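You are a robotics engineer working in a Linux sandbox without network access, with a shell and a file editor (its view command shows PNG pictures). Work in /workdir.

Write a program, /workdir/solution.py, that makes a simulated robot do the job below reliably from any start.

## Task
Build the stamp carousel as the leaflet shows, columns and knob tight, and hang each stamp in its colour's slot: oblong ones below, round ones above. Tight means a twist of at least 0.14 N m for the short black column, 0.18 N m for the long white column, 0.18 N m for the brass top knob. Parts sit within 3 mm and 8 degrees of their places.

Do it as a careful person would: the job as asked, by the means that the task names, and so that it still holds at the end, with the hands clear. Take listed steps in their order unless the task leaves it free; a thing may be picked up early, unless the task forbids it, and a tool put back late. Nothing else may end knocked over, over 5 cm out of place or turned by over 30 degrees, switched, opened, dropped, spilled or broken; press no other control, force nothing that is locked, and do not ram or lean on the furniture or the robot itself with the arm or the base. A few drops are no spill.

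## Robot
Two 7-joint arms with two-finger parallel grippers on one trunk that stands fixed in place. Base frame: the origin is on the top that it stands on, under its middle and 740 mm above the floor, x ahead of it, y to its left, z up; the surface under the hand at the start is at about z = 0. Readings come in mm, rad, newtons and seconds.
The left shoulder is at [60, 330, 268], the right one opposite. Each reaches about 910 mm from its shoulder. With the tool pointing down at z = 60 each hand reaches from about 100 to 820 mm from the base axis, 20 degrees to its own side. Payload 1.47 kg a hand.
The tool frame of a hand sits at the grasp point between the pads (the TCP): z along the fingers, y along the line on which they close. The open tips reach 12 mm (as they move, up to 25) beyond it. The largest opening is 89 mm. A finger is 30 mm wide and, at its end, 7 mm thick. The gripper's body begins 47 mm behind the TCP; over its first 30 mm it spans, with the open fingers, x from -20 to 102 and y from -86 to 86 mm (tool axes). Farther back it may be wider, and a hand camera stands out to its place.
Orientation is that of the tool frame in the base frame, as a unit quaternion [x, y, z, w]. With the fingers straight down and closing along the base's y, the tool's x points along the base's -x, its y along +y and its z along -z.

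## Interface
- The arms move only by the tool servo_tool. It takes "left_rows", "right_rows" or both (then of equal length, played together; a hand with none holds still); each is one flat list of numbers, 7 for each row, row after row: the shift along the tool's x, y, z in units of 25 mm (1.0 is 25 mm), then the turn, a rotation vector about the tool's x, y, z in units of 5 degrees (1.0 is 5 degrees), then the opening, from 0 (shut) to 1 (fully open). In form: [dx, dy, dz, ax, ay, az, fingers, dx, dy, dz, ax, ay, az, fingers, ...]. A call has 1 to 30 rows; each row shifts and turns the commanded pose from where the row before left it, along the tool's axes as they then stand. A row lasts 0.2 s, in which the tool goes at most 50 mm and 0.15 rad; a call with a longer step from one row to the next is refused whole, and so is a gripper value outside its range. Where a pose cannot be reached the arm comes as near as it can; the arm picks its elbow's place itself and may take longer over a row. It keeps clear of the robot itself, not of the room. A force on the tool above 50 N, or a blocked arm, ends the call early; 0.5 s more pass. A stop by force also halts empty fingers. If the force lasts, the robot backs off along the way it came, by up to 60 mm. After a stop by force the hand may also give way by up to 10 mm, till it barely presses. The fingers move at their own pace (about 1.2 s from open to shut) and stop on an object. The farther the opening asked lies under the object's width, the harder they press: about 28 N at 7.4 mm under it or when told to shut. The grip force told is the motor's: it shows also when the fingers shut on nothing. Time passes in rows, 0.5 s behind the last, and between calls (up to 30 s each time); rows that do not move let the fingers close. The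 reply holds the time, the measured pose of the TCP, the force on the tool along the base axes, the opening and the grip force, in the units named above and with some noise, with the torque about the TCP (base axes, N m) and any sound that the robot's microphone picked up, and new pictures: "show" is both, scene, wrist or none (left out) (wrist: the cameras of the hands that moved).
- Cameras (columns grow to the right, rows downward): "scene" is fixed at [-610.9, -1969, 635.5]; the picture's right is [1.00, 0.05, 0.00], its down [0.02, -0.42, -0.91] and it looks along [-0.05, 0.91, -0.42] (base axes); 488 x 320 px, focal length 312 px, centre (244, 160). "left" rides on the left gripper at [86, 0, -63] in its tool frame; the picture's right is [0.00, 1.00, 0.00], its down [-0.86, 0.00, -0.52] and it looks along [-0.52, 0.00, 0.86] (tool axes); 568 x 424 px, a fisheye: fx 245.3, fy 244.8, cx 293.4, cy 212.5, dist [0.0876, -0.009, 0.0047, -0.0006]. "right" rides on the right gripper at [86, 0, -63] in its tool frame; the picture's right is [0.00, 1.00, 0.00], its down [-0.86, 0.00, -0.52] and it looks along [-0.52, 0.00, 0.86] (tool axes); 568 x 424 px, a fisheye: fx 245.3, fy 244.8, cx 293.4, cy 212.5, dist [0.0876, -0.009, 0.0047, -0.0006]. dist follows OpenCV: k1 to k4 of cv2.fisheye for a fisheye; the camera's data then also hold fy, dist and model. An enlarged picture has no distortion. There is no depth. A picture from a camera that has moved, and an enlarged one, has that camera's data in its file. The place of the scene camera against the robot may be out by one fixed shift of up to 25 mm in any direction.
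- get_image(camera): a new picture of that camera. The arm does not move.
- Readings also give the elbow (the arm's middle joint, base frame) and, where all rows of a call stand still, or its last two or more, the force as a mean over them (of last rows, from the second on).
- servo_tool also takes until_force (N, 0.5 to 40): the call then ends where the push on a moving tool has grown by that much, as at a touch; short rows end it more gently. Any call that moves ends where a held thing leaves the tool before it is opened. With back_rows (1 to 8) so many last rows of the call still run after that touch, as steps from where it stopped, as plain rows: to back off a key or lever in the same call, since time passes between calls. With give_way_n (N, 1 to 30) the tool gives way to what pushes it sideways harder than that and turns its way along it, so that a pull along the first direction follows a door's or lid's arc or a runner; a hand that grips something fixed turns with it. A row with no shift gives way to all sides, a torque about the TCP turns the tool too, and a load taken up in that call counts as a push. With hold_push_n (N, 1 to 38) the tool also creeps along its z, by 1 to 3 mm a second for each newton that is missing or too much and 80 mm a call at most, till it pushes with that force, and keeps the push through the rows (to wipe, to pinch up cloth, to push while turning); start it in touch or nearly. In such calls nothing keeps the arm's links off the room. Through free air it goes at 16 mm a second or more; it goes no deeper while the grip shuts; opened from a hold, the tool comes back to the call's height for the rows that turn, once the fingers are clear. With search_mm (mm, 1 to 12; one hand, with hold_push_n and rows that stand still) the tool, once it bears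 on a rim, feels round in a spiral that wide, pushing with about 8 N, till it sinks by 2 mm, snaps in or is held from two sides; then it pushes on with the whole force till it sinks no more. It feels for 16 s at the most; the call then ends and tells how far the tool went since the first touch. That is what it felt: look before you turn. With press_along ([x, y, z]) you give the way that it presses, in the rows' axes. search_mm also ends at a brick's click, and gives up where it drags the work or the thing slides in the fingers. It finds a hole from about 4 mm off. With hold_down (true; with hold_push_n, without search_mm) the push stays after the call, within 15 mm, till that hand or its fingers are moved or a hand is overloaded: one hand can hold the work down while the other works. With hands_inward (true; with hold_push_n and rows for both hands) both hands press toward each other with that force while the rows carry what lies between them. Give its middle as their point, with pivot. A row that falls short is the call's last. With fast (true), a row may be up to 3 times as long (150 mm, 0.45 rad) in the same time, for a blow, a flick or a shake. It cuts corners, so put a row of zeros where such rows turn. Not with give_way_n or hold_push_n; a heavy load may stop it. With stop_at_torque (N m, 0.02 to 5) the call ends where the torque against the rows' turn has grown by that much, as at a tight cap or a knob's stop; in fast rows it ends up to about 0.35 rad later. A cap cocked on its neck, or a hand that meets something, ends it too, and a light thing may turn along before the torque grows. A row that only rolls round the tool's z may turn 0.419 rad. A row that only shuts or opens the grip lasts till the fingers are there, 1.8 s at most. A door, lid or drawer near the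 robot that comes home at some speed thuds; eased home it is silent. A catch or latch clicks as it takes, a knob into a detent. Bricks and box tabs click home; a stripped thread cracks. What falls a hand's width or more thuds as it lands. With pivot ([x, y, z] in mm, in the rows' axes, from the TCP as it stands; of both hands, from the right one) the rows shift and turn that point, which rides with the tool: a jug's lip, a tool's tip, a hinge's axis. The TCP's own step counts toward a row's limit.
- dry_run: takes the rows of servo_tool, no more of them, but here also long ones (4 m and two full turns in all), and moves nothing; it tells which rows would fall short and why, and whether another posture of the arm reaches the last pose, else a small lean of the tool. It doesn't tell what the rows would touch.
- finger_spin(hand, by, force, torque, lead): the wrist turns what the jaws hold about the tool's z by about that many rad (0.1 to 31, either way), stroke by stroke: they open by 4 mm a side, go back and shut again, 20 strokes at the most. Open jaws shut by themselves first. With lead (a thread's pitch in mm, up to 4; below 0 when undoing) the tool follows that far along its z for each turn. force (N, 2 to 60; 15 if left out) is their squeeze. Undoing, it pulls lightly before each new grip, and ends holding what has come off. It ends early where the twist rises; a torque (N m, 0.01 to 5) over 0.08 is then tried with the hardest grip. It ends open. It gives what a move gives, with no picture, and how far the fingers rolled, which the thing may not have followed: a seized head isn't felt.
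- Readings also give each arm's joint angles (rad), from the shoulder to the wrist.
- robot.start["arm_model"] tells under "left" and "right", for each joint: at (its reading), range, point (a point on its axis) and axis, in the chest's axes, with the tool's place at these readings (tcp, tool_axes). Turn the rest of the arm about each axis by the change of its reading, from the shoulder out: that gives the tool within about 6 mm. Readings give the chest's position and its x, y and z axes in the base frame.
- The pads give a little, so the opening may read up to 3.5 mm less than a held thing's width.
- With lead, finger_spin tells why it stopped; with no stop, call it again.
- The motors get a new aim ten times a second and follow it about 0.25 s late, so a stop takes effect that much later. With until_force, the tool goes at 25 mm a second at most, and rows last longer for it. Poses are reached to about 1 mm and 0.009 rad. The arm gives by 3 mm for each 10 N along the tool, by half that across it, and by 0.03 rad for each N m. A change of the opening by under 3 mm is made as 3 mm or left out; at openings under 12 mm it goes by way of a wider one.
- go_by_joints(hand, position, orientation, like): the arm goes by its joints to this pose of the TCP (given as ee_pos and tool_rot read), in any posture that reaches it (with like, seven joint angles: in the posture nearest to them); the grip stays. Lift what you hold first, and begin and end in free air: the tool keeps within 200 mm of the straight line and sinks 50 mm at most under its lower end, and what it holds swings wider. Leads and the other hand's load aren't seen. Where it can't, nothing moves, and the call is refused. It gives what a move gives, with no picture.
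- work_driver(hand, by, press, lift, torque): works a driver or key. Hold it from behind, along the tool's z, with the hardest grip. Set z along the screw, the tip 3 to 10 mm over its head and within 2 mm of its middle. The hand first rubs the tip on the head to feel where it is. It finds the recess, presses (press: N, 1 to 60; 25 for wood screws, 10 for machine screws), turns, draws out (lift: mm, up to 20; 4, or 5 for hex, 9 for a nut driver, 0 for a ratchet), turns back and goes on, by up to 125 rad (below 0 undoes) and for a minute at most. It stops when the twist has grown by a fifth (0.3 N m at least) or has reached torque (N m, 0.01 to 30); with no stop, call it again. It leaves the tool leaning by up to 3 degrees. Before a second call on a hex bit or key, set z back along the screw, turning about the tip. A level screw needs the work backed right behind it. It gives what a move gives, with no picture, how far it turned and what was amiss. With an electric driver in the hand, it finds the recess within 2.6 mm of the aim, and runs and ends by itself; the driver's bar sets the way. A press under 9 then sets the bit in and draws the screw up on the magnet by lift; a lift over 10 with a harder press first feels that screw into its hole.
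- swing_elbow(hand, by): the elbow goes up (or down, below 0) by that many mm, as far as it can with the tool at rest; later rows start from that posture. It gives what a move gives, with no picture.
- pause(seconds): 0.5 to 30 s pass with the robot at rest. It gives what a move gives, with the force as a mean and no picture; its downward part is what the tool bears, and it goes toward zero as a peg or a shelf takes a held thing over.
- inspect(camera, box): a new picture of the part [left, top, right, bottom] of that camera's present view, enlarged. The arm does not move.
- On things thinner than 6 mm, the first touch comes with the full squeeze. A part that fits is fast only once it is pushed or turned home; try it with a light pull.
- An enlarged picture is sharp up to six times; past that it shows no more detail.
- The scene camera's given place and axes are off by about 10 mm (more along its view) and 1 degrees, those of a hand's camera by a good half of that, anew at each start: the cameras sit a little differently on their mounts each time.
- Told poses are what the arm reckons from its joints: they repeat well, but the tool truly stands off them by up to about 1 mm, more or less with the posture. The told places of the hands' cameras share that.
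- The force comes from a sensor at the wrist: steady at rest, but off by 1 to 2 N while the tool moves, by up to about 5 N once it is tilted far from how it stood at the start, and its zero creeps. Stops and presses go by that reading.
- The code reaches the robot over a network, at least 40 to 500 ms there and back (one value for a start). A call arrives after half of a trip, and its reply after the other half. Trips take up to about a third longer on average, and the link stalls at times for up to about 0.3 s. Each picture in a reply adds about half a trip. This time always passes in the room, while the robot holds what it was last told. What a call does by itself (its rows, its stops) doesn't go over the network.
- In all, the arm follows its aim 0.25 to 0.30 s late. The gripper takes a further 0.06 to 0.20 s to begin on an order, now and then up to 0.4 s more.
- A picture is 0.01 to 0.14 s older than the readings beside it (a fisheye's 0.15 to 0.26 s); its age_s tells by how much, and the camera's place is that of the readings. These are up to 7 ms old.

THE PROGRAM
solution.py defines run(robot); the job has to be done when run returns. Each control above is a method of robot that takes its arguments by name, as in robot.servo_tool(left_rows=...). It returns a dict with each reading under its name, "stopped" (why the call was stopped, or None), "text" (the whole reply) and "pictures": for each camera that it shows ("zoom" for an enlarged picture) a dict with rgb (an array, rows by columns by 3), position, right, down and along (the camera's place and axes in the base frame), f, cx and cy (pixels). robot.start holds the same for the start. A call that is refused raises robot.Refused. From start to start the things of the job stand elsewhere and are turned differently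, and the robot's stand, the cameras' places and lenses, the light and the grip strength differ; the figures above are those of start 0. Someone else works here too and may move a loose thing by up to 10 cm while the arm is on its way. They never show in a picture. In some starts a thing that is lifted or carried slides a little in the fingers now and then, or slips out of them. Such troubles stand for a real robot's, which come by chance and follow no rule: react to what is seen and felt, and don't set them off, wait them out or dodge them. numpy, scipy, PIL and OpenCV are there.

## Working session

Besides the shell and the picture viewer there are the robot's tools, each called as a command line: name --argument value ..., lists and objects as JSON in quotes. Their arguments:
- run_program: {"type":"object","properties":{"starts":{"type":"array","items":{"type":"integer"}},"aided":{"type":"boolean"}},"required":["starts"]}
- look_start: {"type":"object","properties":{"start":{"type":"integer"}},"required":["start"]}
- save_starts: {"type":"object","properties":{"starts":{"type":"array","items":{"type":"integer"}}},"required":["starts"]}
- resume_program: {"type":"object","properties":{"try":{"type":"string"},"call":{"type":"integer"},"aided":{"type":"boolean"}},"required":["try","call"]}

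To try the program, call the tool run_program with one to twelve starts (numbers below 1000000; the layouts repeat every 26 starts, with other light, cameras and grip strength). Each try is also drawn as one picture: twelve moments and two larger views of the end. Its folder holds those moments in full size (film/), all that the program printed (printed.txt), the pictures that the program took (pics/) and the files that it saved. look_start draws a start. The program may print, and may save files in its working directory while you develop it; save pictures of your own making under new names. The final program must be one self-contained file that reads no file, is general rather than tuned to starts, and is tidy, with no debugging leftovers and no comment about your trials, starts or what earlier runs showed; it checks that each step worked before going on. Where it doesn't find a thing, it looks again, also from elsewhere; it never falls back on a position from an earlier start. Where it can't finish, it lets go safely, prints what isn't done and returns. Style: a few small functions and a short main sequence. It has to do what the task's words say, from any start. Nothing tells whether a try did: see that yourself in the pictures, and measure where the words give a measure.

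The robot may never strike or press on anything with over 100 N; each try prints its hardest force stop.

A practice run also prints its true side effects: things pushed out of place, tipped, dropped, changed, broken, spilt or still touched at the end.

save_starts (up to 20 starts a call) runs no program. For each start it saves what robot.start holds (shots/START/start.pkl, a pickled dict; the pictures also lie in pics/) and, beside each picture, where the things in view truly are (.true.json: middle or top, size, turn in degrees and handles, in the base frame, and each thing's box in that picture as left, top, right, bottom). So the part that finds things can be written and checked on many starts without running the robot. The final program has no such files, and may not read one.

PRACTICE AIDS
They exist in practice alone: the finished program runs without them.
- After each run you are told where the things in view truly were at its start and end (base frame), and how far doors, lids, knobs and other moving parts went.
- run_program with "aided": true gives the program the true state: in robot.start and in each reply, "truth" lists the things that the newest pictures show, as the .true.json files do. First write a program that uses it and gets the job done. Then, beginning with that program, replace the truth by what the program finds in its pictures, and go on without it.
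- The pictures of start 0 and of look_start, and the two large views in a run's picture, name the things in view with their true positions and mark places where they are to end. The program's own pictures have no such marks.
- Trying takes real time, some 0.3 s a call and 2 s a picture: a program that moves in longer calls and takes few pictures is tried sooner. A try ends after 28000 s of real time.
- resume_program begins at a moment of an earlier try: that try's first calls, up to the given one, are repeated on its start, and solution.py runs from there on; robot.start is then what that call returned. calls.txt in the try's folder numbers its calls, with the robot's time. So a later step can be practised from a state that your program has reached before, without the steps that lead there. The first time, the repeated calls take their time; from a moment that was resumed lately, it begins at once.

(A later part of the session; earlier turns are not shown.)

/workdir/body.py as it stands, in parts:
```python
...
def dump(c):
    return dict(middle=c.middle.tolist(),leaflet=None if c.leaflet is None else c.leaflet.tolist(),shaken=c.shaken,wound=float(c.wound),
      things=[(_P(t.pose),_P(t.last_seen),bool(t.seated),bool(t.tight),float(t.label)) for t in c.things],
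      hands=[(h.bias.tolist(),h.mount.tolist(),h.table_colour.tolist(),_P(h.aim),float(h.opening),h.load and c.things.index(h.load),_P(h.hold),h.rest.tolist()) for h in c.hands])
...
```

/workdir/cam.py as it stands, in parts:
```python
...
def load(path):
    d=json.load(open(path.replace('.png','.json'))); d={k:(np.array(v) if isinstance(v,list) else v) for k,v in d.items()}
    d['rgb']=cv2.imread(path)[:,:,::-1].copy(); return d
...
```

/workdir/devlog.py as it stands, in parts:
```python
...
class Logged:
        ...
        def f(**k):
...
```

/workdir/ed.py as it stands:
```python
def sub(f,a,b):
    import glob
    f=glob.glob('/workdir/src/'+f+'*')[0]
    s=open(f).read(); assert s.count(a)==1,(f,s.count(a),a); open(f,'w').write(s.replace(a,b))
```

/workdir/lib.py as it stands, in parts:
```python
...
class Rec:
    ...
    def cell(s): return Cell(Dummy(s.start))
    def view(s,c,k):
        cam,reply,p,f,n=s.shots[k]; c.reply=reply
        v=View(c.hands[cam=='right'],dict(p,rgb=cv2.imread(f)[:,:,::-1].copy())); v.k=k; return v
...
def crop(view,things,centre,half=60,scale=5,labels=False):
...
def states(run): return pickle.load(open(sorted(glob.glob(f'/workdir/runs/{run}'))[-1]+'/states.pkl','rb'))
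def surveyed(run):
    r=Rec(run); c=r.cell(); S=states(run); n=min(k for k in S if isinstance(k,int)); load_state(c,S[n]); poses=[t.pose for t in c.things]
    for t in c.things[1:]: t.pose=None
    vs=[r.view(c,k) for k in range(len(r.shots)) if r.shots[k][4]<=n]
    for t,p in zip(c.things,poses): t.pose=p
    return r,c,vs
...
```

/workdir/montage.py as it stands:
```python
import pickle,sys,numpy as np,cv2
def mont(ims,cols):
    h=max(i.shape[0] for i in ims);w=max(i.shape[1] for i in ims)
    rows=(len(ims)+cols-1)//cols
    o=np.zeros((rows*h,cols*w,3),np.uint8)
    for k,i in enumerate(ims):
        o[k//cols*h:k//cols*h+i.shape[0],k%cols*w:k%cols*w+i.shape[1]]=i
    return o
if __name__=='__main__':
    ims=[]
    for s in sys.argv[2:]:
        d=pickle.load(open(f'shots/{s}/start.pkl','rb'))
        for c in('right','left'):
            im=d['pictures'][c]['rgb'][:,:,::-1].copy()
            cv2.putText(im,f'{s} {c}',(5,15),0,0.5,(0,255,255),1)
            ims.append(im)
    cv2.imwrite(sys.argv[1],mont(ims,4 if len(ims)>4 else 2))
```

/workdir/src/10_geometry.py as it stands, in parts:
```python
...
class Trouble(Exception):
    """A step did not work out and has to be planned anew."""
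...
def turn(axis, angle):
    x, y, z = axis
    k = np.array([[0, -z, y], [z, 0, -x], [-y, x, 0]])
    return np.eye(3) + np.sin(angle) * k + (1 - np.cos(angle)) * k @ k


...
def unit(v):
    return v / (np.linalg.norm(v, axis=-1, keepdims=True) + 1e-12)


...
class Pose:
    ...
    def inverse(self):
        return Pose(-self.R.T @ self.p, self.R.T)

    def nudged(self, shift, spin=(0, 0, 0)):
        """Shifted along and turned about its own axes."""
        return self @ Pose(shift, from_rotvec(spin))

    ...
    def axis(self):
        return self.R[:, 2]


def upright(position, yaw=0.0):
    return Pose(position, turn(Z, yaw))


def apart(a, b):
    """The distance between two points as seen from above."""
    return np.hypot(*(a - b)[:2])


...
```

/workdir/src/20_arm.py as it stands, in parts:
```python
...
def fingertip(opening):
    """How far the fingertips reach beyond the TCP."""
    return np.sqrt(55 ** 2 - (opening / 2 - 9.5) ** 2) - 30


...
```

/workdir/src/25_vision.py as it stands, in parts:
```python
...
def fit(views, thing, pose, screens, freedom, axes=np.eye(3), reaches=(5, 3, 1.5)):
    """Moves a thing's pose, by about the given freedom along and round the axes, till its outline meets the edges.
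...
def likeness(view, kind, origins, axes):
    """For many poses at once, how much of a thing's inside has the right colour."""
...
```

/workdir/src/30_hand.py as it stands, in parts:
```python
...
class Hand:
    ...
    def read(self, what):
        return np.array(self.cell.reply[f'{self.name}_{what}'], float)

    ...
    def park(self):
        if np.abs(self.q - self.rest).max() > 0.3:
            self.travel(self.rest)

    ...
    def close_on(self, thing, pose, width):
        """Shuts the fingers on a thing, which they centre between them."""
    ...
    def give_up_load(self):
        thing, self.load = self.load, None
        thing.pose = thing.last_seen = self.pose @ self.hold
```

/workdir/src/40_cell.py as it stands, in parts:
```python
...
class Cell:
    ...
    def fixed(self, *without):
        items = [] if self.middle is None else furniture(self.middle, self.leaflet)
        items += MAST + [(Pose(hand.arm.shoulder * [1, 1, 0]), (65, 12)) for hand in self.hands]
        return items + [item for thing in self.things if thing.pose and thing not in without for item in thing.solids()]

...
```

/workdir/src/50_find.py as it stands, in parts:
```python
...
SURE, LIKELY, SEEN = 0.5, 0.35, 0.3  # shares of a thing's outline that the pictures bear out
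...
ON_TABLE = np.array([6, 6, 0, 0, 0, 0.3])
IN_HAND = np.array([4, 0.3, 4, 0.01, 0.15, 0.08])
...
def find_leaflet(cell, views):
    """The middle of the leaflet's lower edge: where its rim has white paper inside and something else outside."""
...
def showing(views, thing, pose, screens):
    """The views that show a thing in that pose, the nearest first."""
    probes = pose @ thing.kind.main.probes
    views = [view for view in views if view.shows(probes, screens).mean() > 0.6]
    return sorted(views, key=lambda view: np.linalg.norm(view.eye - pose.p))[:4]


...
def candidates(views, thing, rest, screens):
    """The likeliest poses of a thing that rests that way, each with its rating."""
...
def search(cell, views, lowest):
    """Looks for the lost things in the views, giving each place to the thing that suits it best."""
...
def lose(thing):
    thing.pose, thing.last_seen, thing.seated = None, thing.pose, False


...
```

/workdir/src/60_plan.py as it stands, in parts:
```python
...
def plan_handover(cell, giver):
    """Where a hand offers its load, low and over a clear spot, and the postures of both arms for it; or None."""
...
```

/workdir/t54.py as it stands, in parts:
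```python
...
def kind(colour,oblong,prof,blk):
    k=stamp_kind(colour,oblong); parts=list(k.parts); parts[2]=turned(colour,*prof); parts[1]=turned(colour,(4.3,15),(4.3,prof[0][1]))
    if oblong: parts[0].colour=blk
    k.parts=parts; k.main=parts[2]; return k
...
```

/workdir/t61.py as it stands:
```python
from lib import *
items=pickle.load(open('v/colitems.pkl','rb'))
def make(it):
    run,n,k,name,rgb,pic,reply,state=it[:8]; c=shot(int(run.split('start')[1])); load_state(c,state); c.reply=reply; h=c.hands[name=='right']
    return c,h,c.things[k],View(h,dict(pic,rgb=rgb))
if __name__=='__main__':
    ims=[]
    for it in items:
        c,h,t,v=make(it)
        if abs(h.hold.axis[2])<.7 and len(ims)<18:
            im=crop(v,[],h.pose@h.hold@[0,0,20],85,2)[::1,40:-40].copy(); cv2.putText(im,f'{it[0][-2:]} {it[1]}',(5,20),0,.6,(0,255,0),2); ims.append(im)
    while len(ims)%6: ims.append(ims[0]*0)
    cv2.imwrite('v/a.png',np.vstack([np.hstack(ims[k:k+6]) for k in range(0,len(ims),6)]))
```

```bash
cd /workdir && cat > t62.py <<'EOF'
from t61 import *
import sys
def check_hold2(cell, view, hand, PEN=0.1, FR=2):
    thing, tool, before, screens = hand.load, hand.pose, hand.pose @ hand.hold, cell.screens(hand.load)
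    freedom = IN_HAND / FR * [1, 1, 1, 1, 1, abs(hand.hold.axis[2]) > 0.7]
    pads = tool.nudged([0, 0, fingertip(hand.width) - 11])
    finds = []
    for slide, swing in [(0, 0), *product((0, 6), (0, 0.13, -0.13, 0.27, -0.27, 0.4, -0.4))][1:]:
        pose, quality = fit([view], thing, pads.nudged(slide * Z, swing * Y) @ pads.inverse() @ before, screens, freedom, tool.R, (2.5, 1.5, 1.5))
        finds.append((quality - PEN * (slide / 12 + abs(swing) * 2.5), pose))
    quality, pose = max(finds, key=lambda find: find[0])
    hand.q0=finds[0][0]; hand.q1=quality
    if quality > SEEN:
        hold, waist, ends = tool.inverse() @ pose, thing.kind.tips / 2 * Z, np.outer([0, thing.kind.height], Z)
        across_view = np.cross(pose @ ends - before @ ends, unit(before @ ends - view.eye))
        plain = thing.kind.is_plate or np.linalg.norm(across_view, axis=1).max() > 2.5
        turned = hand.hold @ upright([0, 0, 0], (before.inverse() @ pose).yaw)
        hand.hold = hold if plain else turned + Y * (hold @ waist - turned @ waist)
def run(tag,sel,f,step=1,cases=[(0,0),(6,0),(6,.12),(6,-.12),(6,.26),(6,-.26),(0,.4)]):
    res={}; t0=time.time()
    for it in [it for it in items if np.abs(it[8]).max()<3.6 and not abs(it[9])>4][::step]:
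        if not sel(it[2]): continue
        c,h,t,v=make(it)
        if not (abs(h.hold.axis[2])<.7)==(tag=='side'): continue
        true=h.hold; o=[]
        for slide,swing in cases:
            grip=Pose([0,0,fingertip(26)-11]); h.hold=(grip@Pose([0,0,slide],turn(Y,swing))@grip.inverse()).inverse()@true
            f(c,v,h); pt=[0,0,t.kind.tips if abs(true.axis[2])<.7 else 30 if t.hangs else 0]
            e=h.hold@pt-true@pt; a=np.degrees(np.arccos(min(1,h.hold.axis@true.axis))); res.setdefault((slide,swing),[]).append((np.linalg.norm(e),a))
            o.append(f'{np.linalg.norm(e):4.1f}/{a:2.0f} ({getattr(h,"q0",0):.2f} {getattr(h,"q1",0):.2f})')
        if os.environ.get('V'): print(it[0],it[1],t.name[:5],*o)
    print(tag,'%.0fs'%(time.time()-t0),' | '.join(f'{k} {np.median(np.array(x)[:,0]):.1f} bad {(np.array(x)>[4,6]).any(1).sum()}/{len(x)}' for k,x in res.items()),flush=True)
if __name__=='__main__':
    col=lambda k:k in(1,3)
    run('side',col,check_hold2); run('axis',col,check_hold2)
EOF
V=1 python3 t62.py
```

```text
034_start26 71 short  0.3/ 0 (0.74 0.74)  0.7/ 0 (0.39 0.69)  0.7/ 0 (0.31 0.66)  0.7/ 0 (0.45 0.66)  0.7/ 0 (0.31 0.62)  0.7/ 0 (0.41 0.63)  0.7/ 0 (0.36 0.64)
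034_start26 163 long   0.3/ 0 (0.45 0.45)  1.0/ 0 (0.20 0.40)  1.1/ 0 (0.22 0.35)  0.8/ 0 (0.34 0.37)  1.1/ 0 (0.20 0.32)  0.8/ 0 (0.28 0.34)  1.0/ 0 (0.20 0.34)
034_start31 97 short  0.5/ 0 (0.58 0.58)  0.7/ 0 (0.44 0.53)  0.8/ 1 (0.39 0.49)  0.7/ 1 (0.36 0.49)  0.8/ 1 (0.37 0.46)  0.7/ 1 (0.43 0.46)  0.6/ 0 (0.35 0.46)
034_start31 115 short  0.2/ 0 (0.71 0.71)  2.2/ 0 (0.39 0.66)  2.3/ 0 (0.29 0.66)  2.2/ 0 (0.48 0.62)  2.3/ 0 (0.26 0.63)  2.2/ 0 (0.45 0.58)  2.2/ 0 (0.31 0.65)
034_start31 246 long   0.3/ 0 (0.60 0.60)  1.0/ 0 (0.50 0.55)  1.0/ 0 (0.54 0.54)  1.7/ 3 (0.50 0.52)  1.4/ 4 (0.43 0.51)  1.7/ 3 (0.24 0.48)  1.1/ 0 (0.25 0.52)
034_start31 266 long   0.3/ 0 (0.40 0.40)  1.0/ 1 (0.32 0.35)  7.2/ 6 (0.31 0.36)  2.6/ 7 (0.34 0.34) 13.4/15 (0.14 0.29)  2.4/ 7 (0.29 0.31)  1.0/ 1 (0.24 0.30)
034_start36 73 short  0.5/ 0 (0.74 0.74)  0.6/ 0 (0.37 0.69)  0.7/ 0 (0.45 0.64)  0.7/ 0 (0.46 0.65)  0.7/ 0 (0.29 0.61)  0.6/ 0 (0.43 0.62)  0.7/ 0 (0.33 0.64)
034_start36 243 long   0.3/ 0 (0.42 0.42)  0.5/ 0 (0.36 0.37)  6.2/ 7 (0.33 0.35)  0.5/ 0 (0.32 0.33)  6.1/ 7 (0.20 0.31)  2.2/ 6 (0.26 0.32)  0.5/ 0 (0.21 0.31)
034_start37 73 short  0.4/ 0 (0.73 0.73)  1.0/ 1 (0.55 0.68)  1.0/ 1 (0.40 0.65)  0.9/ 1 (0.58 0.65)  1.0/ 1 (0.21 0.61)  0.9/ 1 (0.53 0.61)  0.9/ 1 (0.20 0.63)
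034_start39 74 short  0.8/ 0 (0.58 0.58)  2.7/ 2 (0.41 0.53)  2.3/ 1 (0.44 0.48)  2.6/ 2 (0.44 0.50)  2.4/ 1 (0.45 0.45)  2.6/ 2 (0.41 0.47)  2.4/ 2 (0.38 0.49)
034_start39 91 short  0.2/ 0 (0.72 0.72)  0.7/ 0 (0.59 0.67)  1.0/ 0 (0.39 0.64)  1.8/ 6 (0.59 0.64)  0.8/ 0 (0.21 0.60)  1.8/ 6 (0.56 0.60)  0.8/ 0 (0.25 0.62)
040_start29 73 short  0.1/ 0 (0.73 0.73)  0.7/ 2 (0.44 0.68)  0.7/ 2 (0.37 0.64)  0.7/ 2 (0.59 0.65)  0.7/ 2 (0.32 0.61)  0.7/ 2 (0.52 0.61)  0.7/ 2 (0.38 0.63)
040_start29 188 long   0.3/ 0 (0.47 0.47)  1.1/ 0 (0.28 0.42)  1.1/ 0 (0.26 0.38)  1.1/ 0 (0.36 0.38)  1.1/ 0 (0.26 0.35)  1.1/ 0 (0.26 0.35)  1.1/ 0 (0.27 0.37)
040_start30 72 short  0.7/ 0 (0.71 0.71)  0.7/ 1 (0.47 0.66)  0.7/ 1 (0.43 0.62)  0.7/ 1 (0.54 0.63)  0.7/ 1 (0.40 0.59)  0.7/ 1 (0.51 0.59)  0.7/ 1 (0.43 0.61)
040_start41 98 short  0.4/ 0 (0.77 0.77)  1.5/ 0 (0.48 0.72)  1.5/ 0 (0.42 0.68)  1.5/ 0 (0.63 0.69)  1.5/ 0 (0.36 0.65)  1.5/ 0 (0.54 0.65)  1.5/ 0 (0.39 0.67)
040_start41 196 long   0.3/ 0 (0.47 0.47)  0.9/ 0 (0.34 0.42)  0.8/ 1 (0.33 0.37)  3.7/ 7 (0.42 0.42) 11.0/15 (0.34 0.34)  3.6/12 (0.39 0.39)  0.8/ 0 (0.35 0.36)
041_start44 89 short  0.4/ 0 (0.75 0.75)  2.3/ 0 (0.45 0.70)  2.3/ 0 (0.34 0.67)  2.3/ 0 (0.58 0.67)  2.3/ 0 (0.38 0.63)  2.3/ 0 (0.55 0.63)  2.3/ 0 (0.33 0.65)
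041_start44 230 long   0.2/ 0 (0.42 0.42)  0.4/ 1 (0.32 0.37) 16.8/16 (0.23 0.37)  1.8/ 7 (0.37 0.37) 15.2/15 (0.41 0.41)  1.9/ 6 (0.33 0.33) 14.4/23 (0.39 0.39)
041_start45 74 short  0.6/ 0 (0.72 0.72)  1.3/ 0 (0.44 0.67)  1.2/ 0 (0.31 0.63)  1.3/ 0 (0.53 0.62)  1.2/ 0 (0.33 0.59)  1.3/ 0 (0.49 0.59)  1.2/ 0 (0.37 0.61)
041_start46 73 short  0.6/ 0 (0.70 0.70)  2.0/ 0 (0.32 0.65)  2.1/ 0 (0.34 0.68)  2.0/ 0 (0.51 0.63)  2.1/ 0 (0.16 0.64)  2.0/ 0 (0.41 0.60)  2.0/ 0 (0.15 0.60)
041_start46 206 long   0.2/ 0 (0.45 0.45)  1.1/ 1 (0.24 0.40)  1.0/ 1 (0.35 0.36)  1.1/ 1 (0.31 0.37)  1.1/ 1 (0.14 0.32)  1.1/ 1 (0.26 0.33)  1.1/ 1 (0.15 0.35)
041_start49 71 short  0.1/ 0 (0.74 0.74)  0.7/ 0 (0.61 0.69)  0.7/ 0 (0.42 0.66)  0.6/ 0 (0.58 0.66)  0.7/ 0 (0.18 0.62)  0.6/ 0 (0.55 0.63)  0.6/ 0 (0.22 0.64)
041_start50 75 short  0.6/ 0 (0.68 0.68)  0.7/ 0 (0.48 0.63)  0.8/ 0 (0.46 0.60)  0.7/ 0 (0.55 0.60)  0.8/ 0 (0.29 0.57)  0.7/ 0 (0.49 0.56)  0.8/ 0 (0.28 0.58)
041_start50 210 long   0.4/ 0 (0.46 0.46)  0.7/ 1 (0.35 0.41)  0.7/ 1 (0.32 0.38)  1.8/ 7 (0.38 0.38)  0.7/ 1 (0.29 0.35)  1.5/ 7 (0.32 0.35)  0.7/ 1 (0.27 0.36)
041_start51 129 short  0.6/ 0 (0.74 0.74)  1.2/ 0 (0.38 0.69)  0.9/ 1 (0.38 0.68)  1.3/ 0 (0.53 0.66)  0.9/ 1 (0.21 0.65)  1.3/ 0 (0.49 0.62)  1.1/ 1 (0.25 0.68)
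side 53s (0, 0) 0.3 bad 0/25 | (6, 0) 1.0 bad 0/25 | (6, 0.12) 1.0 bad 3/25 | (6, -0.12) 1.3 bad 5/25 | (6, 0.26) 1.1 bad 4/25 | (6, -0.26) 1.3 bad 4/25 | (0, 0.4) 1.0 bad 1/25
034_start26 82 short  0.1/ 0 (0.59 0.59)  0.5/ 0 (0.41 0.54)  0.5/ 0 (0.43 0.54)  0.5/ 0 (0.42 0.52)  0.5/ 0 (0.37 0.50)  0.5/ 0 (0.29 0.48)  0.5/ 0 (0.44 0.52)
034_start31 126 short  0.2/ 0 (0.61 0.61)  1.8/ 0 (0.54 0.56)  1.8/ 0 (0.54 0.55)  2.0/ 0 (0.52 0.56)  1.8/ 0 (0.45 0.51)  2.0/ 0 (0.50 0.52) 19.5/23 (0.53 0.53)
034_start31 276 long   0.0/ 0 (0.45 0.45)  0.9/ 1 (0.32 0.40)  4.7/ 6 (0.33 0.37)  1.0/ 1 (0.34 0.39)  0.9/ 1 (0.33 0.33)  1.0/ 1 (0.27 0.37)  0.9/ 1 (0.29 0.35)
034_start36 254 long   0.0/ 0 (0.44 0.44)  0.7/ 0 (0.32 0.39)  0.7/ 0 (0.33 0.37)  0.8/ 0 (0.34 0.37)  0.7/ 0 (0.30 0.33)  0.8/ 0 (0.25 0.33)  0.7/ 0 (0.31 0.34)
034_start39 102 short  0.2/ 0 (0.60 0.60)  0.9/ 1 (0.50 0.55)  0.9/ 1 (0.47 0.52)  0.9/ 1 (0.43 0.52)  0.9/ 1 (0.43 0.48)  0.9/ 1 (0.41 0.49) 19.5/23 (0.51 0.51)
040_start29 84 short  0.3/ 0 (0.65 0.65)  0.8/ 1 (0.51 0.60)  4.8/ 7 (0.50 0.57)  0.8/ 1 (0.49 0.57)  0.8/ 1 (0.46 0.53)  0.8/ 1 (0.40 0.53)  5.6/ 8 (0.55 0.56)
040_start29 199 long   0.2/ 0 (0.56 0.56)  2.3/ 0 (0.35 0.51)  2.4/ 0 (0.36 0.50)  2.4/ 0 (0.35 0.47)  2.3/ 0 (0.33 0.46)  2.3/ 0 (0.28 0.44)  2.2/ 0 (0.37 0.46)
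040_start30 232 long   0.1/ 0 (0.41 0.41)  1.7/ 1 (0.35 0.36)  9.1/ 7 (0.38 0.38)  9.2/ 7 (0.36 0.36) 16.1/15 (0.38 0.38) 16.2/15 (0.37 0.37) 31.6/29 (0.34 0.35)
040_start38 84 short  0.2/ 0 (0.59 0.59)  0.9/ 1 (0.48 0.54)  4.7/ 7 (0.48 0.55)  0.9/ 1 (0.47 0.54)  3.6/ 6 (0.44 0.53)  0.9/ 1 (0.37 0.47) 10.1/14 (0.46 0.53)
040_start41 109 short  6.5/ 1 (0.52 0.54)  9.0/12 (0.48 0.49)  8.9/11 (0.50 0.53)  2.7/ 3 (0.44 0.51)  9.4/11 (0.43 0.55)  2.7/ 3 (0.41 0.47) 24.8/28 (0.45 0.47)
040_start41 207 long   0.2/ 0 (0.48 0.48)  1.2/ 1 (0.33 0.43)  1.2/ 1 (0.32 0.40)  1.2/ 1 (0.39 0.40)  1.2/ 1 (0.30 0.37)  1.2/ 1 (0.30 0.37)  1.2/ 1 (0.33 0.39)
041_start44 102 short  0.2/ 0 (0.64 0.64)  0.1/ 0 (0.50 0.59)  4.1/ 6 (0.49 0.57)  0.1/ 0 (0.48 0.56) 10.5/13 (0.51 0.54)  0.2/ 0 (0.42 0.52) 19.5/23 (0.57 0.57)
041_start49 82 short  0.4/ 0 (0.55 0.55)  2.7/ 3 (0.33 0.50)  2.7/ 3 (0.28 0.47)  2.6/ 3 (0.37 0.47)  2.7/ 3 (0.39 0.43)  2.6/ 3 (0.32 0.44) 19.6/23 (0.47 0.47)
041_start50 86 short  0.3/ 0 (0.62 0.62)  0.7/ 1 (0.46 0.57)  0.8/ 1 (0.46 0.53)  0.9/ 2 (0.42 0.57)  0.8/ 1 (0.45 0.50)  0.9/ 2 (0.33 0.53)  0.7/ 1 (0.35 0.52)
041_start51 140 short  0.4/ 0 (0.67 0.67)  1.7/ 1 (0.52 0.62)  4.8/ 6 (0.54 0.60)  1.7/ 1 (0.50 0.59)  6.2/ 7 (0.49 0.55)  1.7/ 1 (0.45 0.55) 12.2/13 (0.56 0.60)
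axis 30s (0, 0) 0.2 bad 1/15 | (6, 0) 0.9 bad 1/15 | (6, 0.12) 2.7 bad 7/15 | (6, -0.12) 1.0 bad 1/15 | (6, 0.26) 1.8 bad 4/15 | (6, -0.26) 1.0 bad 1/15 | (0, 0.4) 10.1 bad 9/15
```

```bash
cd /workdir && python3 - <<'EOF'
s=open('t62.py').read()
s=s.replace("finds.append((quality - PEN * (slide / 12 + abs(swing) * 2.5), pose))","finds.append((quality * (1 - slide / 75 - abs(swing) * 0.3), pose))").replace("if quality > SEEN","if quality > 0.27")
s=s.replace("    run('side',col,check_hold2); run('axis',col,check_hold2)","""    f=dict(old=check_hold,new=check_hold2)[sys.argv[1]]
    run('side',col,f); run('axis',col,f); run('axis',lambda k:k in(2,12),f,2); run('axis',lambda k:k==13,f); run('axis',lambda k:3<k<12,f,3);  run('axis',lambda k:k>13,f,3)""")
open('t62.py','w').write(s)
EOF
(python3 t62.py old > v/old.txt &) ; python3 t62.py new; cat v/old.txt
```

```text
side 46s (0, 0) 0.3 bad 0/25 | (6, 0) 1.0 bad 0/25 | (6, 0.12) 1.0 bad 2/25 | (6, -0.12) 1.1 bad 3/25 | (6, 0.26) 1.0 bad 1/25 | (6, -0.26) 1.0 bad 1/25 | (0, 0.4) 1.0 bad 1/25
axis 26s (0, 0) 0.2 bad 1/15 | (6, 0) 0.9 bad 1/15 | (6, 0.12) 2.4 bad 6/15 | (6, -0.12) 1.0 bad 1/15 | (6, 0.26) 1.8 bad 4/15 | (6, -0.26) 1.0 bad 1/15 | (0, 0.4) 2.3 bad 5/15
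axis 99s (0, 0) 1.3 bad 0/21 | (6, 0) 1.3 bad 0/21 | (6, 0.12) 1.3 bad 0/21 | (6, -0.12) 1.4 bad 0/21 | (6, 0.26) 1.3 bad 0/21 | (6, -0.26) 1.3 bad 0/21 | (0, 0.4) 1.3 bad 0/21
axis 0s 
axis 66s (0, 0) 0.3 bad 0/38 | (6, 0) 1.0 bad 0/38 | (6, 0.12) 1.0 bad 0/38 | (6, -0.12) 1.1 bad 0/38 | (6, 0.26) 1.1 bad 1/38 | (6, -0.26) 1.0 bad 0/38 | (0, 0.4) 1.2 bad 4/38
axis 42s (0, 0) 0.2 bad 0/28 | (6, 0) 1.8 bad 0/28 | (6, 0.12) 1.8 bad 0/28 | (6, -0.12) 1.9 bad 0/28 | (6, 0.26) 1.6 bad 0/28 | (6, -0.26) 1.7 bad 0/28 | (0, 0.4) 2.0 bad 0/28
side 10s (0, 0) 0.4 bad 2/25 | (6, 0) 1.9 bad 12/25 | (6, 0.12) 1.7 bad 10/25 | (6, -0.12) 3.1 bad 23/25 | (6, 0.26) 11.2 bad 20/25 | (6, -0.26) 8.2 bad 25/25 | (0, 0.4) 7.7 bad 21/25
axis 7s (0, 0) 0.3 bad 0/15 | (6, 0) 1.2 bad 4/15 | (6, 0.12) 1.2 bad 4/15 | (6, -0.12) 1.4 bad 6/15 | (6, 0.26) 5.3 bad 9/15 | (6, -0.26) 9.1 bad 9/15 | (0, 0.4) 12.1 bad 15/15
axis 19s (0, 0) 1.3 bad 0/21 | (6, 0) 1.4 bad 0/21 | (6, 0.12) 1.4 bad 1/21 | (6, -0.12) 1.4 bad 1/21 | (6, 0.26) 6.9 bad 19/21 | (6, -0.26) 6.0 bad 14/21 | (0, 0.4) 6.6 bad 20/21
axis 0s 
axis 14s (0, 0) 0.3 bad 0/38 | (6, 0) 1.1 bad 0/38 | (6, 0.12) 1.1 bad 1/38 | (6, -0.12) 1.0 bad 0/38 | (6, 0.26) 4.4 bad 32/38 | (6, -0.26) 1.1 bad 0/38 | (0, 0.4) 10.8 bad 38/38
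axis 8s (0, 0) 0.2 bad 1/28 | (6, 0) 2.0 bad 2/28 | (6, 0.12) 1.9 bad 0/28 | (6, -0.12) 2.0 bad 1/28 | (6, 0.26) 3.5 bad 21/28 | (6, -0.26) 2.2 bad 1/28 | (0, 0.4) 7.5 bad 28/28
```

```bash
cd /workdir && python3 - <<'EOF'
from ed import sub
sub('50','''    """Corrects the hold; that of a small thing only sideways and round its axis, unless it has plainly slid or swung."""
    thing, tool, before, screens = hand.load, hand.pose, hand.pose @ hand.hold, cell.screens(hand.load)
    near = fit([view], thing, before, screens, IN_HAND / 2, tool.R, (2, 1.5, 1.5))
    far = fit([view], thing, before, screens, IN_HAND, tool.R, (8, 5, 3, 1.5))
    pose, quality = far if far[1] > near[1] + 0.03 else near
    if quality > SEEN:
''','''    """Corrects the hold; that of a small thing only sideways and round its axis, unless it has plainly slid or swung."""
    thing, tool, before, screens = hand.load, hand.pose, hand.pose @ hand.hold, cell.screens(hand.load)
    pads, finds = tool.nudged([0, 0, fingertip(hand.width) - 11]), []
    freedom = IN_HAND * [1, 1, 1, 1, 1, abs(hand.hold.axis[2]) > 0.7]
    for slide, swing in product((0, 6), (0, 0.13, -0.13, 0.27, -0.27, 0.4, -0.4)):
        guess = pads.nudged(slide * Z, swing * Y) @ pads.inverse() @ before
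        pose, quality = fit([view], thing, guess, screens, freedom, tool.R, (2.5, 1.5, 1.5))
        finds.append((quality * (1 - slide / 75 - 0.3 * abs(swing)), pose))
    quality, pose = max(finds, key=lambda find: find[0])
    if quality > SEEN:
''')
sub('50','IN_HAND = np.array([4, 0.3, 4, 0.01, 0.15, 0.08])','IN_HAND = np.array([2, 0.15, 2, 0.005, 0.075, 0.04])')
sub('30','''    def close_on(self, thing, pose, width):
        """Shuts the fingers on a thing, which they centre between them."""
        self.grip(0)
        if not width - 5 < self.width < width + 3:''','''    def close_on(self, thing, pose, width, excess=3):
        """Shuts the fingers on a thing, which they centre between them."""
        self.grip(0)
        if not width - 5 < self.width < width + excess:''')
sub('70','''    taker.close_on(thing, pose, thing.kind.width)
''','''    taker.close_on(thing, pose, thing.kind.width, excess=9)  # if it is askew, it squares up once the giver lets go
''')
sub('70','''    taker, thing = giver.other, giver.load
    taker.park()
''','''    taker, thing = giver.other, giver.load
    giver.misfits += 1
    taker.park()
''')
sub('80','''    elif hand.load is thing and (plan := plan_handover(cell, hand)):''','''    elif hand.load is thing and hand.misfits < 2 and (plan := plan_handover(cell, hand)):''')
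sub('70','''    if (hand.pose @ hand.hold).p[2] > rest.p[2] + 9 + 2 * hand.misfits:
        hand.misfits += 1
        raise Trouble(f'something is in the way of the {thing.name}')
    hand.give_up_load()
    thing.pose = rest
''','''    early = (hand.pose @ hand.hold).p[2] > rest.p[2] + 9
    if early and hand.misfits < 4:
        hand.misfits += 1
        raise Trouble(f'something is in the way of the {thing.name}')
    hand.give_up_load()
    thing.pose = None if early else rest
''')
EOF
grep -n "plan_set_down" -A14 src/60_plan.py | tail -18; grep -n "check_hold\|fit_" body.py mock.py | cut -c1-160
```

```text
196:def plan_set_down(cell, hand):
197-    """A way to put the load down, if possible so that it can be taken straight to its seat from there."""
198-    thing, ways = hand.load, list(islice(ways_down(cell, hand), 40))
199-    for posture, tool in ways if thing.support.seated else ():
200-        thing.pose = tool @ hand.hold
201-        pick, thing.pose = plan_pick(cell, thing, DIRECT_GRASP[1:]), None
202-        if pick:
203-            return posture, tool
204-    if not ways:
205-        raise Trouble(f'there is no room to put the {thing.name} down')
206-    return ways[0]
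207-
208-
body.py:32:    def fit_(views,thing,pose,screens,freedom,axes=np.eye(3),*a,**k):
body.py:39:    G['fit']=fit_
```

```bash
cd /workdir && cat mock.py t12.py mk.sh; cat bx.py
```

```text
from lib import *
class Mock:
    """kinematics only"""
    class Refused(Exception): pass
    def __init__(s,n):
        s.start=pickle.load(open(f'/workdir/shots/{n}/start.pkl','rb')); s.r=dict(s.start); s.moves=0
        s.arm={h:Kinematics(s.start['arm_model'][h],np.array(s.start['chest position'])) for h in('left','right')}
    def pose(s,h): return Pose(s.r[h+'_ee_pos'],Rotation.from_quat(s.r[h+'_tool_rot']).as_matrix())
    def put(s,h,pose,q):
        s.r=dict(s.r); s.r.update({h+'_ee_pos':pose.p,h+'_tool_rot':Rotation.from_matrix(pose.R).as_quat(),h+'_joint angles':q,'stopped':None,'text':''})
    def go_by_joints(s,hand,position,orientation,like):
        s.r['t']+=1.3+np.abs(np.array(like)-s.r[hand+'_joint angles']).max()*.9; s.moves+=1
        s.put(hand,Pose(position,Rotation.from_quat(orientation).as_matrix()),np.array(like)); return s.r
    def pause(s,seconds): s.r['t']+=seconds; return s.r
    def servo_tool(s,**k):
        for h in('left','right'):
            if h+'_rows' in k:
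                p=s.pose(h); q=np.array(s.r[h+'_joint angles'])
                for row in np.reshape(k[h+'_rows'],(-1,7)):
                    p=p.nudged(row[:3]*25,np.radians(row[3:6]*5)); q2=s.arm[h].solve(p,q); s.r['t']+=.2
                    for d in (.15,-.15,.3,-.3):
                        if q2 is None: q2=s.arm[h].solve(p,q+[-d,0,d,0,0,0,0])
                    if q2 is None: s.short=getattr(s,'short',0)+1; os.environ.get('V') and print('mock: row out of reach',h,p.p,q.round(2))
                    else: q=q2
                s.put(h,p,q); s.r[h+'_grip_width']=row[6]*88.8; s.r['t']+=.7
        return s.r
# planner mock over layouts:  t12.py [layouts...]   env SEED, V
from mock import *
import sys,lib
BASES={0:(320,168),1:(317,112),2:(320,111),3:(317,110),4:(322,115),5:(167,160),6:(320,15),7:(320,18),8:(317,10),9:(322,110),10:(318,108),11:(275,160),12:(322,12),13:(320,-92),14:(320,10),15:(323,9),16:(322,8),17:(322,108),18:(318,164),19:(322,70),20:(320,113),21:(272,160),22:(278,56),23:(322,113),24:(320,-95),25:(320,116)}
G=lib.__dict__; Hand.look=lambda s:None; V=os.environ.get('V'); SEED=int(os.environ.get('SEED',0))
for f in('review','check_target','check_hold','check_carousel','find_carousel'): G[f]=lambda *a:None
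def fitted(cell,hand,tool):
    for s in way_in(hand.load)[1:]+[0]: hand.slide(tool+s)
    w=hand.width; hand.load.tight=True; hand.give_up_load(); hand.grip(w+10)
G['hang']=G['screw_on']=G['slip_on']=fitted
def foc(cell,views,t): t.seated=True; return True
G['find_on_carousel']=foc; G['missing']=lambda *a:False
def close_on(s,thing,pose,width,f=Hand.close_on):
    s.cell.robot.held[s.name]=width; f(s,thing,pose,width)
Hand.close_on=close_on
def servo(s,f=Mock.servo_tool,**k):
    r=f(s,**k)
    for h in('left','right'):
        if h+'_rows' in k and k[h+'_rows'][-1]==0: r[h+"_grip_width"]=s.held.get(h,32)
    return r
Mock.servo_tool=servo
LOG=[]
def logged(name,text):
    f=G[name]
    def g(*a): LOG.append(text(*a)); V and print(LOG[-1]); return f(*a)
    G[name]=g
short=lambda t:''.join(w[:2] for w in t.name.split()[:2])
def desc(c,p):
    lean=np.degrees(np.arccos(min(1,-p.tool().axis[2]))); play=(p.opening-p.width)/2
    return f"{p.hand.name[0].upper()}{short(p.thing)}"+(f'/l{lean:.0f}' if lean>2 else '')+(f'/p{play:.0f}' if play<8 else '')
logged('take',desc); logged('set_down',lambda c,h:'DOWN'); logged('hand_over',lambda c,h,*a:'>')
G['print']=lambda *a,**k:(LOG.append('!'+a[0][14:50]) if a and str(a[0]).startswith('Try') else __builtins__.print(*a,**k))
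def found(n):
    f=sorted(glob.glob(f'/workdir/found/{n}.pkl')); return pickle.load(open(f[0],'rb')) if f else {}
def setup(n):
    rng=np.random.default_rng(100*SEED+n); m=Mock(n); m.held={}; c=Cell(m); T=truth(n); F=found(n)
    for hand in c.hands:
        foot = hand.arm.shoulder * [1, 1, 0]
        b=bearing(hand.pose.p - foot); hand.slide(Pose(foot + 290 * heading(max(b,0) if hand.side>0 else b) + 360 * Z, hand.pose.R))
    c.middle=np.array([*BASES[n%26],0.]); c.base.pose=Pose(c.middle)
    for h in c.hands: choose_rest(c,h)
    for t in c.things[1:]:
        if t.name in T and 'column' not in t.name and 'knob' not in t.name:
            t.pose=upright([*T[t.name]['centre'][:2],0],np.radians(T[t.name]['yaw']-(90 if 'oblong' in t.name else 0)))
        elif t.name in F: t.pose=Pose(*F[t.name])
    def scatter(t,draw):
        while True:
            t.pose=None; p=draw(); b=placed(p,t.kind.balls)
            if Solids(c.fixed()[1:]+[(c.base.pose,(100,50))]).gap(b).min()>22 and min(apart(p.p,h.arm.shoulder) for h in c.hands)>105 and p.p[0]>c.middle[0]-300: t.pose=p; return
    for t in c.lost(): scatter(t,lambda:upright(c.middle+[rng.uniform(-230,220),rng.uniform(-50,330) if 'stamp' not in t.name else rng.uniform(-400,0),0],rng.uniform(0,7))@t.kind.rests[0])
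    if SEED>=10:
        for k in rng.choice(np.arange(1,20),3,replace=False):
            t=c.things[k]; p0=t.pose.p*[1,1,0]; scatter(t,lambda:upright(p0+[*rng.uniform(-70,70,2),0],rng.uniform(0,7))@t.kind.rests[rng.integers(len(t.kind.rests))])
    return m,c
if __name__=='__main__':
  for n in map(int,sys.argv[1:] or range(26)):
    m,c=setup(n); LOG.clear(); t0=time.time()
    attempt(c,make_room); c.shaken=False; build(c); attempt(c,leave)
    o=[x for k,x in enumerate(LOG) if '/' in x or x[0]=='!' or x=='DOWN' or LOG[k+1:k+2]==['DOWN']]
    o=[x for k,x in enumerate(o) if x not in o[max(0,k-2):k] or x=='DOWN'][:14]
    print(n,'OK' if all(t.seated for t in c.things) else 'FAIL '+next(t.name for t in c.things if not t.seated),getattr(m,'short',''),m.moves,round(m.r['t']),'%.0fs'%(time.time()-t0),' '.join(o),flush=True)
(python3 t12.py 0 1 2 3 4 6 7 8 9 10 11 12 13 14 > v/m1.txt &  python3 t12.py 5 15 16 17 18 19 20 21 22 23 24 25 > v/m2.txt; wait); cut -c1-${1:-170} v/m1.txt v/m2.txt
import sys,glob,pickle,json
# usage: bx.py [stop=NAME] [run=RUN call=N]
o=dict(a.split('=') for a in sys.argv[1:])
src=''.join(open(f).read() for f in sorted(glob.glob('src/*.py')))
if 'final' in o: open('solution.py','w').write(src); sys.exit()
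state=start=None
if 'run' in o:
    d=sorted(glob.glob('runs/'+o['run']))[-1]; state=pickle.load(open(d+'/states.pkl','rb'))[int(o['call'])]
    s=pickle.load(open(d+'/rec.pkl','rb'))[0][2]; start=json.loads(json.dumps({k:s[k] for k in('arm_model','chest position')},default=lambda a:a.tolist()))
open('solution.py','w').write(src+open('devlog.py').read()+f'STOP={o.get("stop")!r}\nSTATE={state!r}\nSTART={start!r}\n'+open('body.py').read()+(open(o['exp']).read() if 'exp' in o else ''))
```

```bash
cd /workdir && python3 - <<'EOF'
from ed import sub
sub('40','''        self.verdicts = {}''','''        self.kept_clear = []  # solids in which nothing is to be put down for now
        self.verdicts = {}''')
sub('60','''        if pick:
            return pick
    raise Trouble(f'no hand gets at the {thing.name}')''','''        if pick:
            if choice in hemming:
                cell.kept_clear.append((Pose(thing.pose.p), (130, 50)))
            return pick
    lose(thing)
    raise Trouble(f'no hand gets at the {thing.name}')''')
sub('60','''cell.fixed()[1:] + [(cell.base.pose, (135, 50))])''','''cell.fixed()[1:] + cell.kept_clear + [(cell.base.pose, (135, 50))])''')
sub('70','''        hand.misfits += 1
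        raise Trouble(f'something is in''','''        hand.misfits += 1
        cell.kept_clear.append((Pose(rest.p), (60, 50)))
        raise Trouble(f'something is in''')
sub('80','''    for hand in cell.hands:
        hand.barred.clear()
''','''    cell.kept_clear.clear()
    for hand in cell.hands:
        hand.barred.clear()
''')
EOF
sed -i 's/if choice in hemming:/if choice in hemming and choice not in crowding:/' src/60_plan.py
cat > t63.py <<'EOF'
# margins of the survey's finds
from lib import *
import sys
runs={}
for d in sorted(glob.glob('runs/0[2-9]*')):
    if os.path.exists(d+'/states.pkl') and pickle.load(open(d+'/rec.pkl','rb'))[0][2]['t']==0: runs[int(d.split('start')[1])%26]=d[5:]
for n in sorted(runs)[int(sys.argv[1])::2]:
    r,c,vs=surveyed(runs[n])
    for t in c.things[1:]: t.pose=None
    c.leaflet=find_leaflet(c,vs); finds=search(c,vs,LIKELY); o=[]
    pickle.dump(({t.name:(t.pose.p,t.pose.R) for t in c.things[1:] if t.pose},c.middle,c.leaflet),open(f'found/all{n}.pkl','wb'))
    for t in c.things[1:]:
        if not t.pose: o.append(t.name+' LOST'); continue
        m=t.kind.main.middle
        best=max(r for r,th,pp in finds if th is t and apart(pp.p,t.pose.p)<1e-6)
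        other=max([r for r,th,pp in finds if th is t and (apart(pp@m,t.pose@m)>15 or pp.axis@t.pose.axis<.7)],default=0)
        if best<.5 or best-other<.2: o.append(f'{t.name[:9]} {best:.2f}/{other:.2f}')
    print(n,runs[n],*o,sep='; ',flush=True)
EOF
(python3 t63.py 0 > v/o0.txt 2>&1 &  python3 t63.py 1 > v/o1.txt 2>&1; wait); sort -n v/o0.txt v/o1.txt
```

```text
0; 034_start26
2; 040_start28; long whit 0.61/0.68; red oblon 0.54/0.37; white rou 0.50/0.22
3; 040_start29; green rou 0.64/0.52
4; 040_start30; green obl 0.55/0.38; small dis 0.49/0.23
5; 034_start31; long whit 0.69/0.50; blue oblo 0.42/0.32
6; 029_start32; long whit 0.74/0.59
7; 026_start33; white rou 0.49/0.15
8; 033_start34; short bla 0.46/0.27; white rou 0.50/0.18
9; 033_start35; long whit 0.58/0.48; blue roun 0.53/0.48
10; 034_start36; black obl 0.50/0.33
11; 034_start37; short bla 0.49/0.45; white rou 0.47/0.26
12; 040_start38; white rou 0.50/0.16; green rou 0.64/0.46; yellow ro 0.64/0.48
13; 034_start39; teal oblo 0.40/0.00
14; 040_start40; short bla 0.70/0.51; long whit 0.55/0.35
15; 040_start41
16; 041_start42; long whit 0.52/0.32; teal oblo 0.46/0.00
17; 041_start43; long whit 0.45/0.28; black obl 0.59/0.42; small dis 0.49/0.16
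18; 041_start44; short bla 0.59/0.43; long whit 0.37/0.30; white rou 0.46/0.23
19; 041_start45; short bla 0.75/0.59; red oblon 0.47/0.33
20; 041_start46; red round 0.63/0.47; white rou 0.44/0.18
21; 034_start47; long whit 0.48/0.32; black rou 0.52/0.47
22; 041_start48; yellow ob 0.53/0.34; white rou 0.44/0.35; blue roun 0.67/0.47
23; 041_start49; long whit 0.46/0.41; yellow ob 0.53/0.34; black obl 0.56/0.39; white rou 0.44/0.23
24; 041_start50; white rou 0.44/0.22
25; 041_start51; long whit 0.55/0.56
```

```bash
cd /workdir && cat > t64.py <<'EOF'
from lib import *
import sys
ims=[]
for a in sys.argv[1:]:
    run,name=a.split(':'); r,c,vs=surveyed(run); P,_,c.leaflet=pickle.load(open(f'found/all{int(run.split("start")[1])%26}.pkl','rb'))
    for t in c.things[1:]: t.pose=Pose(*P[t.name]) if t.name in P else None
    t=thing(c,name); true=t.pose; t.pose=None; sc=c.screens()
    f=sorted([x for rest in t.kind.rests for x in candidates(vs,t,rest,sc)],key=lambda x:-x[0]); m=t.kind.main.middle
    print(run,name,'chosen',true@m,true.axis,'|',*[f'{q:.2f} {(p@m).round()} {p.axis[:2]};' for q,p in f[:5]])
    sv=showing(vs,t,true,sc); print('   q',fit(sv,t,true,sc,ON_TABLE,reaches=(1.5,))[1].round(2),'col',[round(float(likeness(v,t.kind,true.p,true.R)),2) for v in sv])
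    for v in (sv+sv)[:3]: ims.append(crop(v,[(t,true)],true@m,45,3,labels=True))
cv2.imwrite('v/a.png',np.vstack([np.hstack(ims[k:k+3]) for k in range(0,len(ims),3)]))
EOF
python3 t64.py 040_start28:"long w" 041_start44:"long w" 041_start49:"long w" 041_start51:"long w" 034_start37:"short b"
```

```text
040_start28 long w chosen [165.1 -13.5  12.6] [-0.8 -0.5  0. ] | 0.68 [545.  97.  13.] [ 0. -1.]; 0.61 [165. -14.  13.] [-0.8 -0.5]; 0.42 [165. -14.  13.] [0.8 0.5]; 0.28 [539.  97.  13.] [-0.1  1. ]; 0.25 [535. 206.  13.] [0.3 1. ];
   q 0.74 col [0.93, 0.52, 0.93, 0.9]
041_start44 long w chosen [220.3 437.4  12.6] [ 0.5 -0.9  0. ] | 0.58 [237. 305.  13.] [-0.1 -1. ]; 0.56 [237. 305.  13.] [-0.1 -1. ]; 0.40 [237. 305.  13.] [0.1 1. ]; 0.36 [237. 305.  13.] [0.1 1. ]; 0.32 [269. 492.  37.] [0. 0.];
   q 0.38 col [0.92, 0.88, 1.0, 0.94]
041_start49 long w chosen [151.5 -28.7  12.6] [ 0.2 -1.   0. ] | 0.46 [152. -29.  13.] [ 0.2 -1. ]; 0.46 [152. -29.  13.] [ 0.2 -1. ]; 0.41 [543. -48.  13.] [-0.2  1. ]; 0.30 [150. -36.  13.] [-0.1  1. ]; 0.27 [539. -49.  13.] [ 0.3 -1. ];
   q 0.64 col [0.67, 0.69, 0.69, 0.85]
041_start51 long w chosen [164.2  18.3  12.6] [1.  0.2 0. ] | 0.56 [ -18. -320.   13.] [0.7 0.7]; 0.55 [164.  18.  13.] [1.  0.2]; 0.47 [ -19. -321.   13.] [-0.7 -0.7]; 0.37 [164.  18.  13.] [-1.  -0.2]; 0.17 [150.  15.  37.] [0. 0.];
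   q 0.63 col [0.93, 0.93, 0.78, 0.83]
034_start37 short b chosen [ 33.9 115.2  12.6] [-1.  -0.1  0. ] | 0.50 [ 34. 115.  13.] [-1.  -0.1]; 0.47 [ 35. 118.  13.] [-1.  -0.2]; 0.44 [ 29. 115.  13.] [1.  0.1]; 0.44 [ 29. 115.  13.] [1.  0.1]; 0.37 [686. -16.  13.] [-0.1  1. ];
   q 0.52 col [1.0, 1.0, 0.97, 1.0]
```

```bash
cd /workdir && python3 - <<'EOF'
from lib import *
r,c,vs=surveyed('041_start44')
for t in c.things[1:]: t.pose=None
c.leaflet=find_leaflet(c,vs); finds=search(c,vs,LIKELY); t=thing(c,'long w'); m=t.kind.main.middle
print([f'{q:.2f} {(p@m).round()}' for q,th,p in finds if th is t])
print([(f'{q:.2f}',p.p.round()) for q,th,p in finds if 'large' in th.name], thing(c,'large').pose.p)
EOF
```

```text
['0.37 [220. 437.  13.]', '0.13 [  12. -262.   13.]', '0.26 [316. 454.  13.]', '0.29 [228. 519.  13.]', '0.30 [253. 539.  13.]', '0.28 [211. 464.  13.]', '0.24 [ -20. -306.   13.]', '0.24 [296. 423.  13.]', '0.27 [596. 477.  13.]', '0.19 [  -3. -144.   13.]', '0.25 [ -21. -295.   13.]', '0.27 [359. 479.  13.]', '0.18 [219. 438.  13.]', '0.24 [316. 453.  13.]', '0.23 [229. 519.  13.]', '0.20 [253. 538.  13.]', '0.21 [212. 462.  13.]', '0.27 [596. 478.  13.]', '0.18 [ -23. -295.   13.]', '0.24 [356. 476.  13.]', '0.13 [  12. -262.   13.]', '0.24 [ -20. -306.   13.]', '0.19 [  -3. -144.   13.]', '0.25 [ -21. -295.   13.]', '0.12 [  20. -243.   13.]', '0.14 [ -16. -127.   13.]', '0.18 [  -6. -240.   13.]', '0.20 [ -19. -250.   13.]', '0.17 [ -23. -176.   13.]', '0.12 [  -3. -179.   13.]', '0.21 [-25. 361.  13.]', '0.15 [  -9. -222.   13.]', '0.18 [ -23. -295.   13.]', '0.25 [283. 493.  37.]', '0.15 [ 292. -371.   37.]', '0.14 [517. 180.  37.]', '0.16 [513. 158.  37.]', '0.13 [  24. -211.   37.]', '0.12 [  24. -198.   37.]', '0.19 [ 85. 260.  37.]', '0.14 [  36. -230.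   37.]', '0.13 [  28. -141.   37.]', '0.12 [  25. -166.   37.]', '0.15 [233. 281.  37.]', '0.16 [  44. -256.   37.]']
[('0.71', array([285., 469.,  -0.])), ('0.13', array([300., 451.,   0.])), ('0.11', array([312., 448.,   0.]))] [284.9 469.5  -0. ]
```

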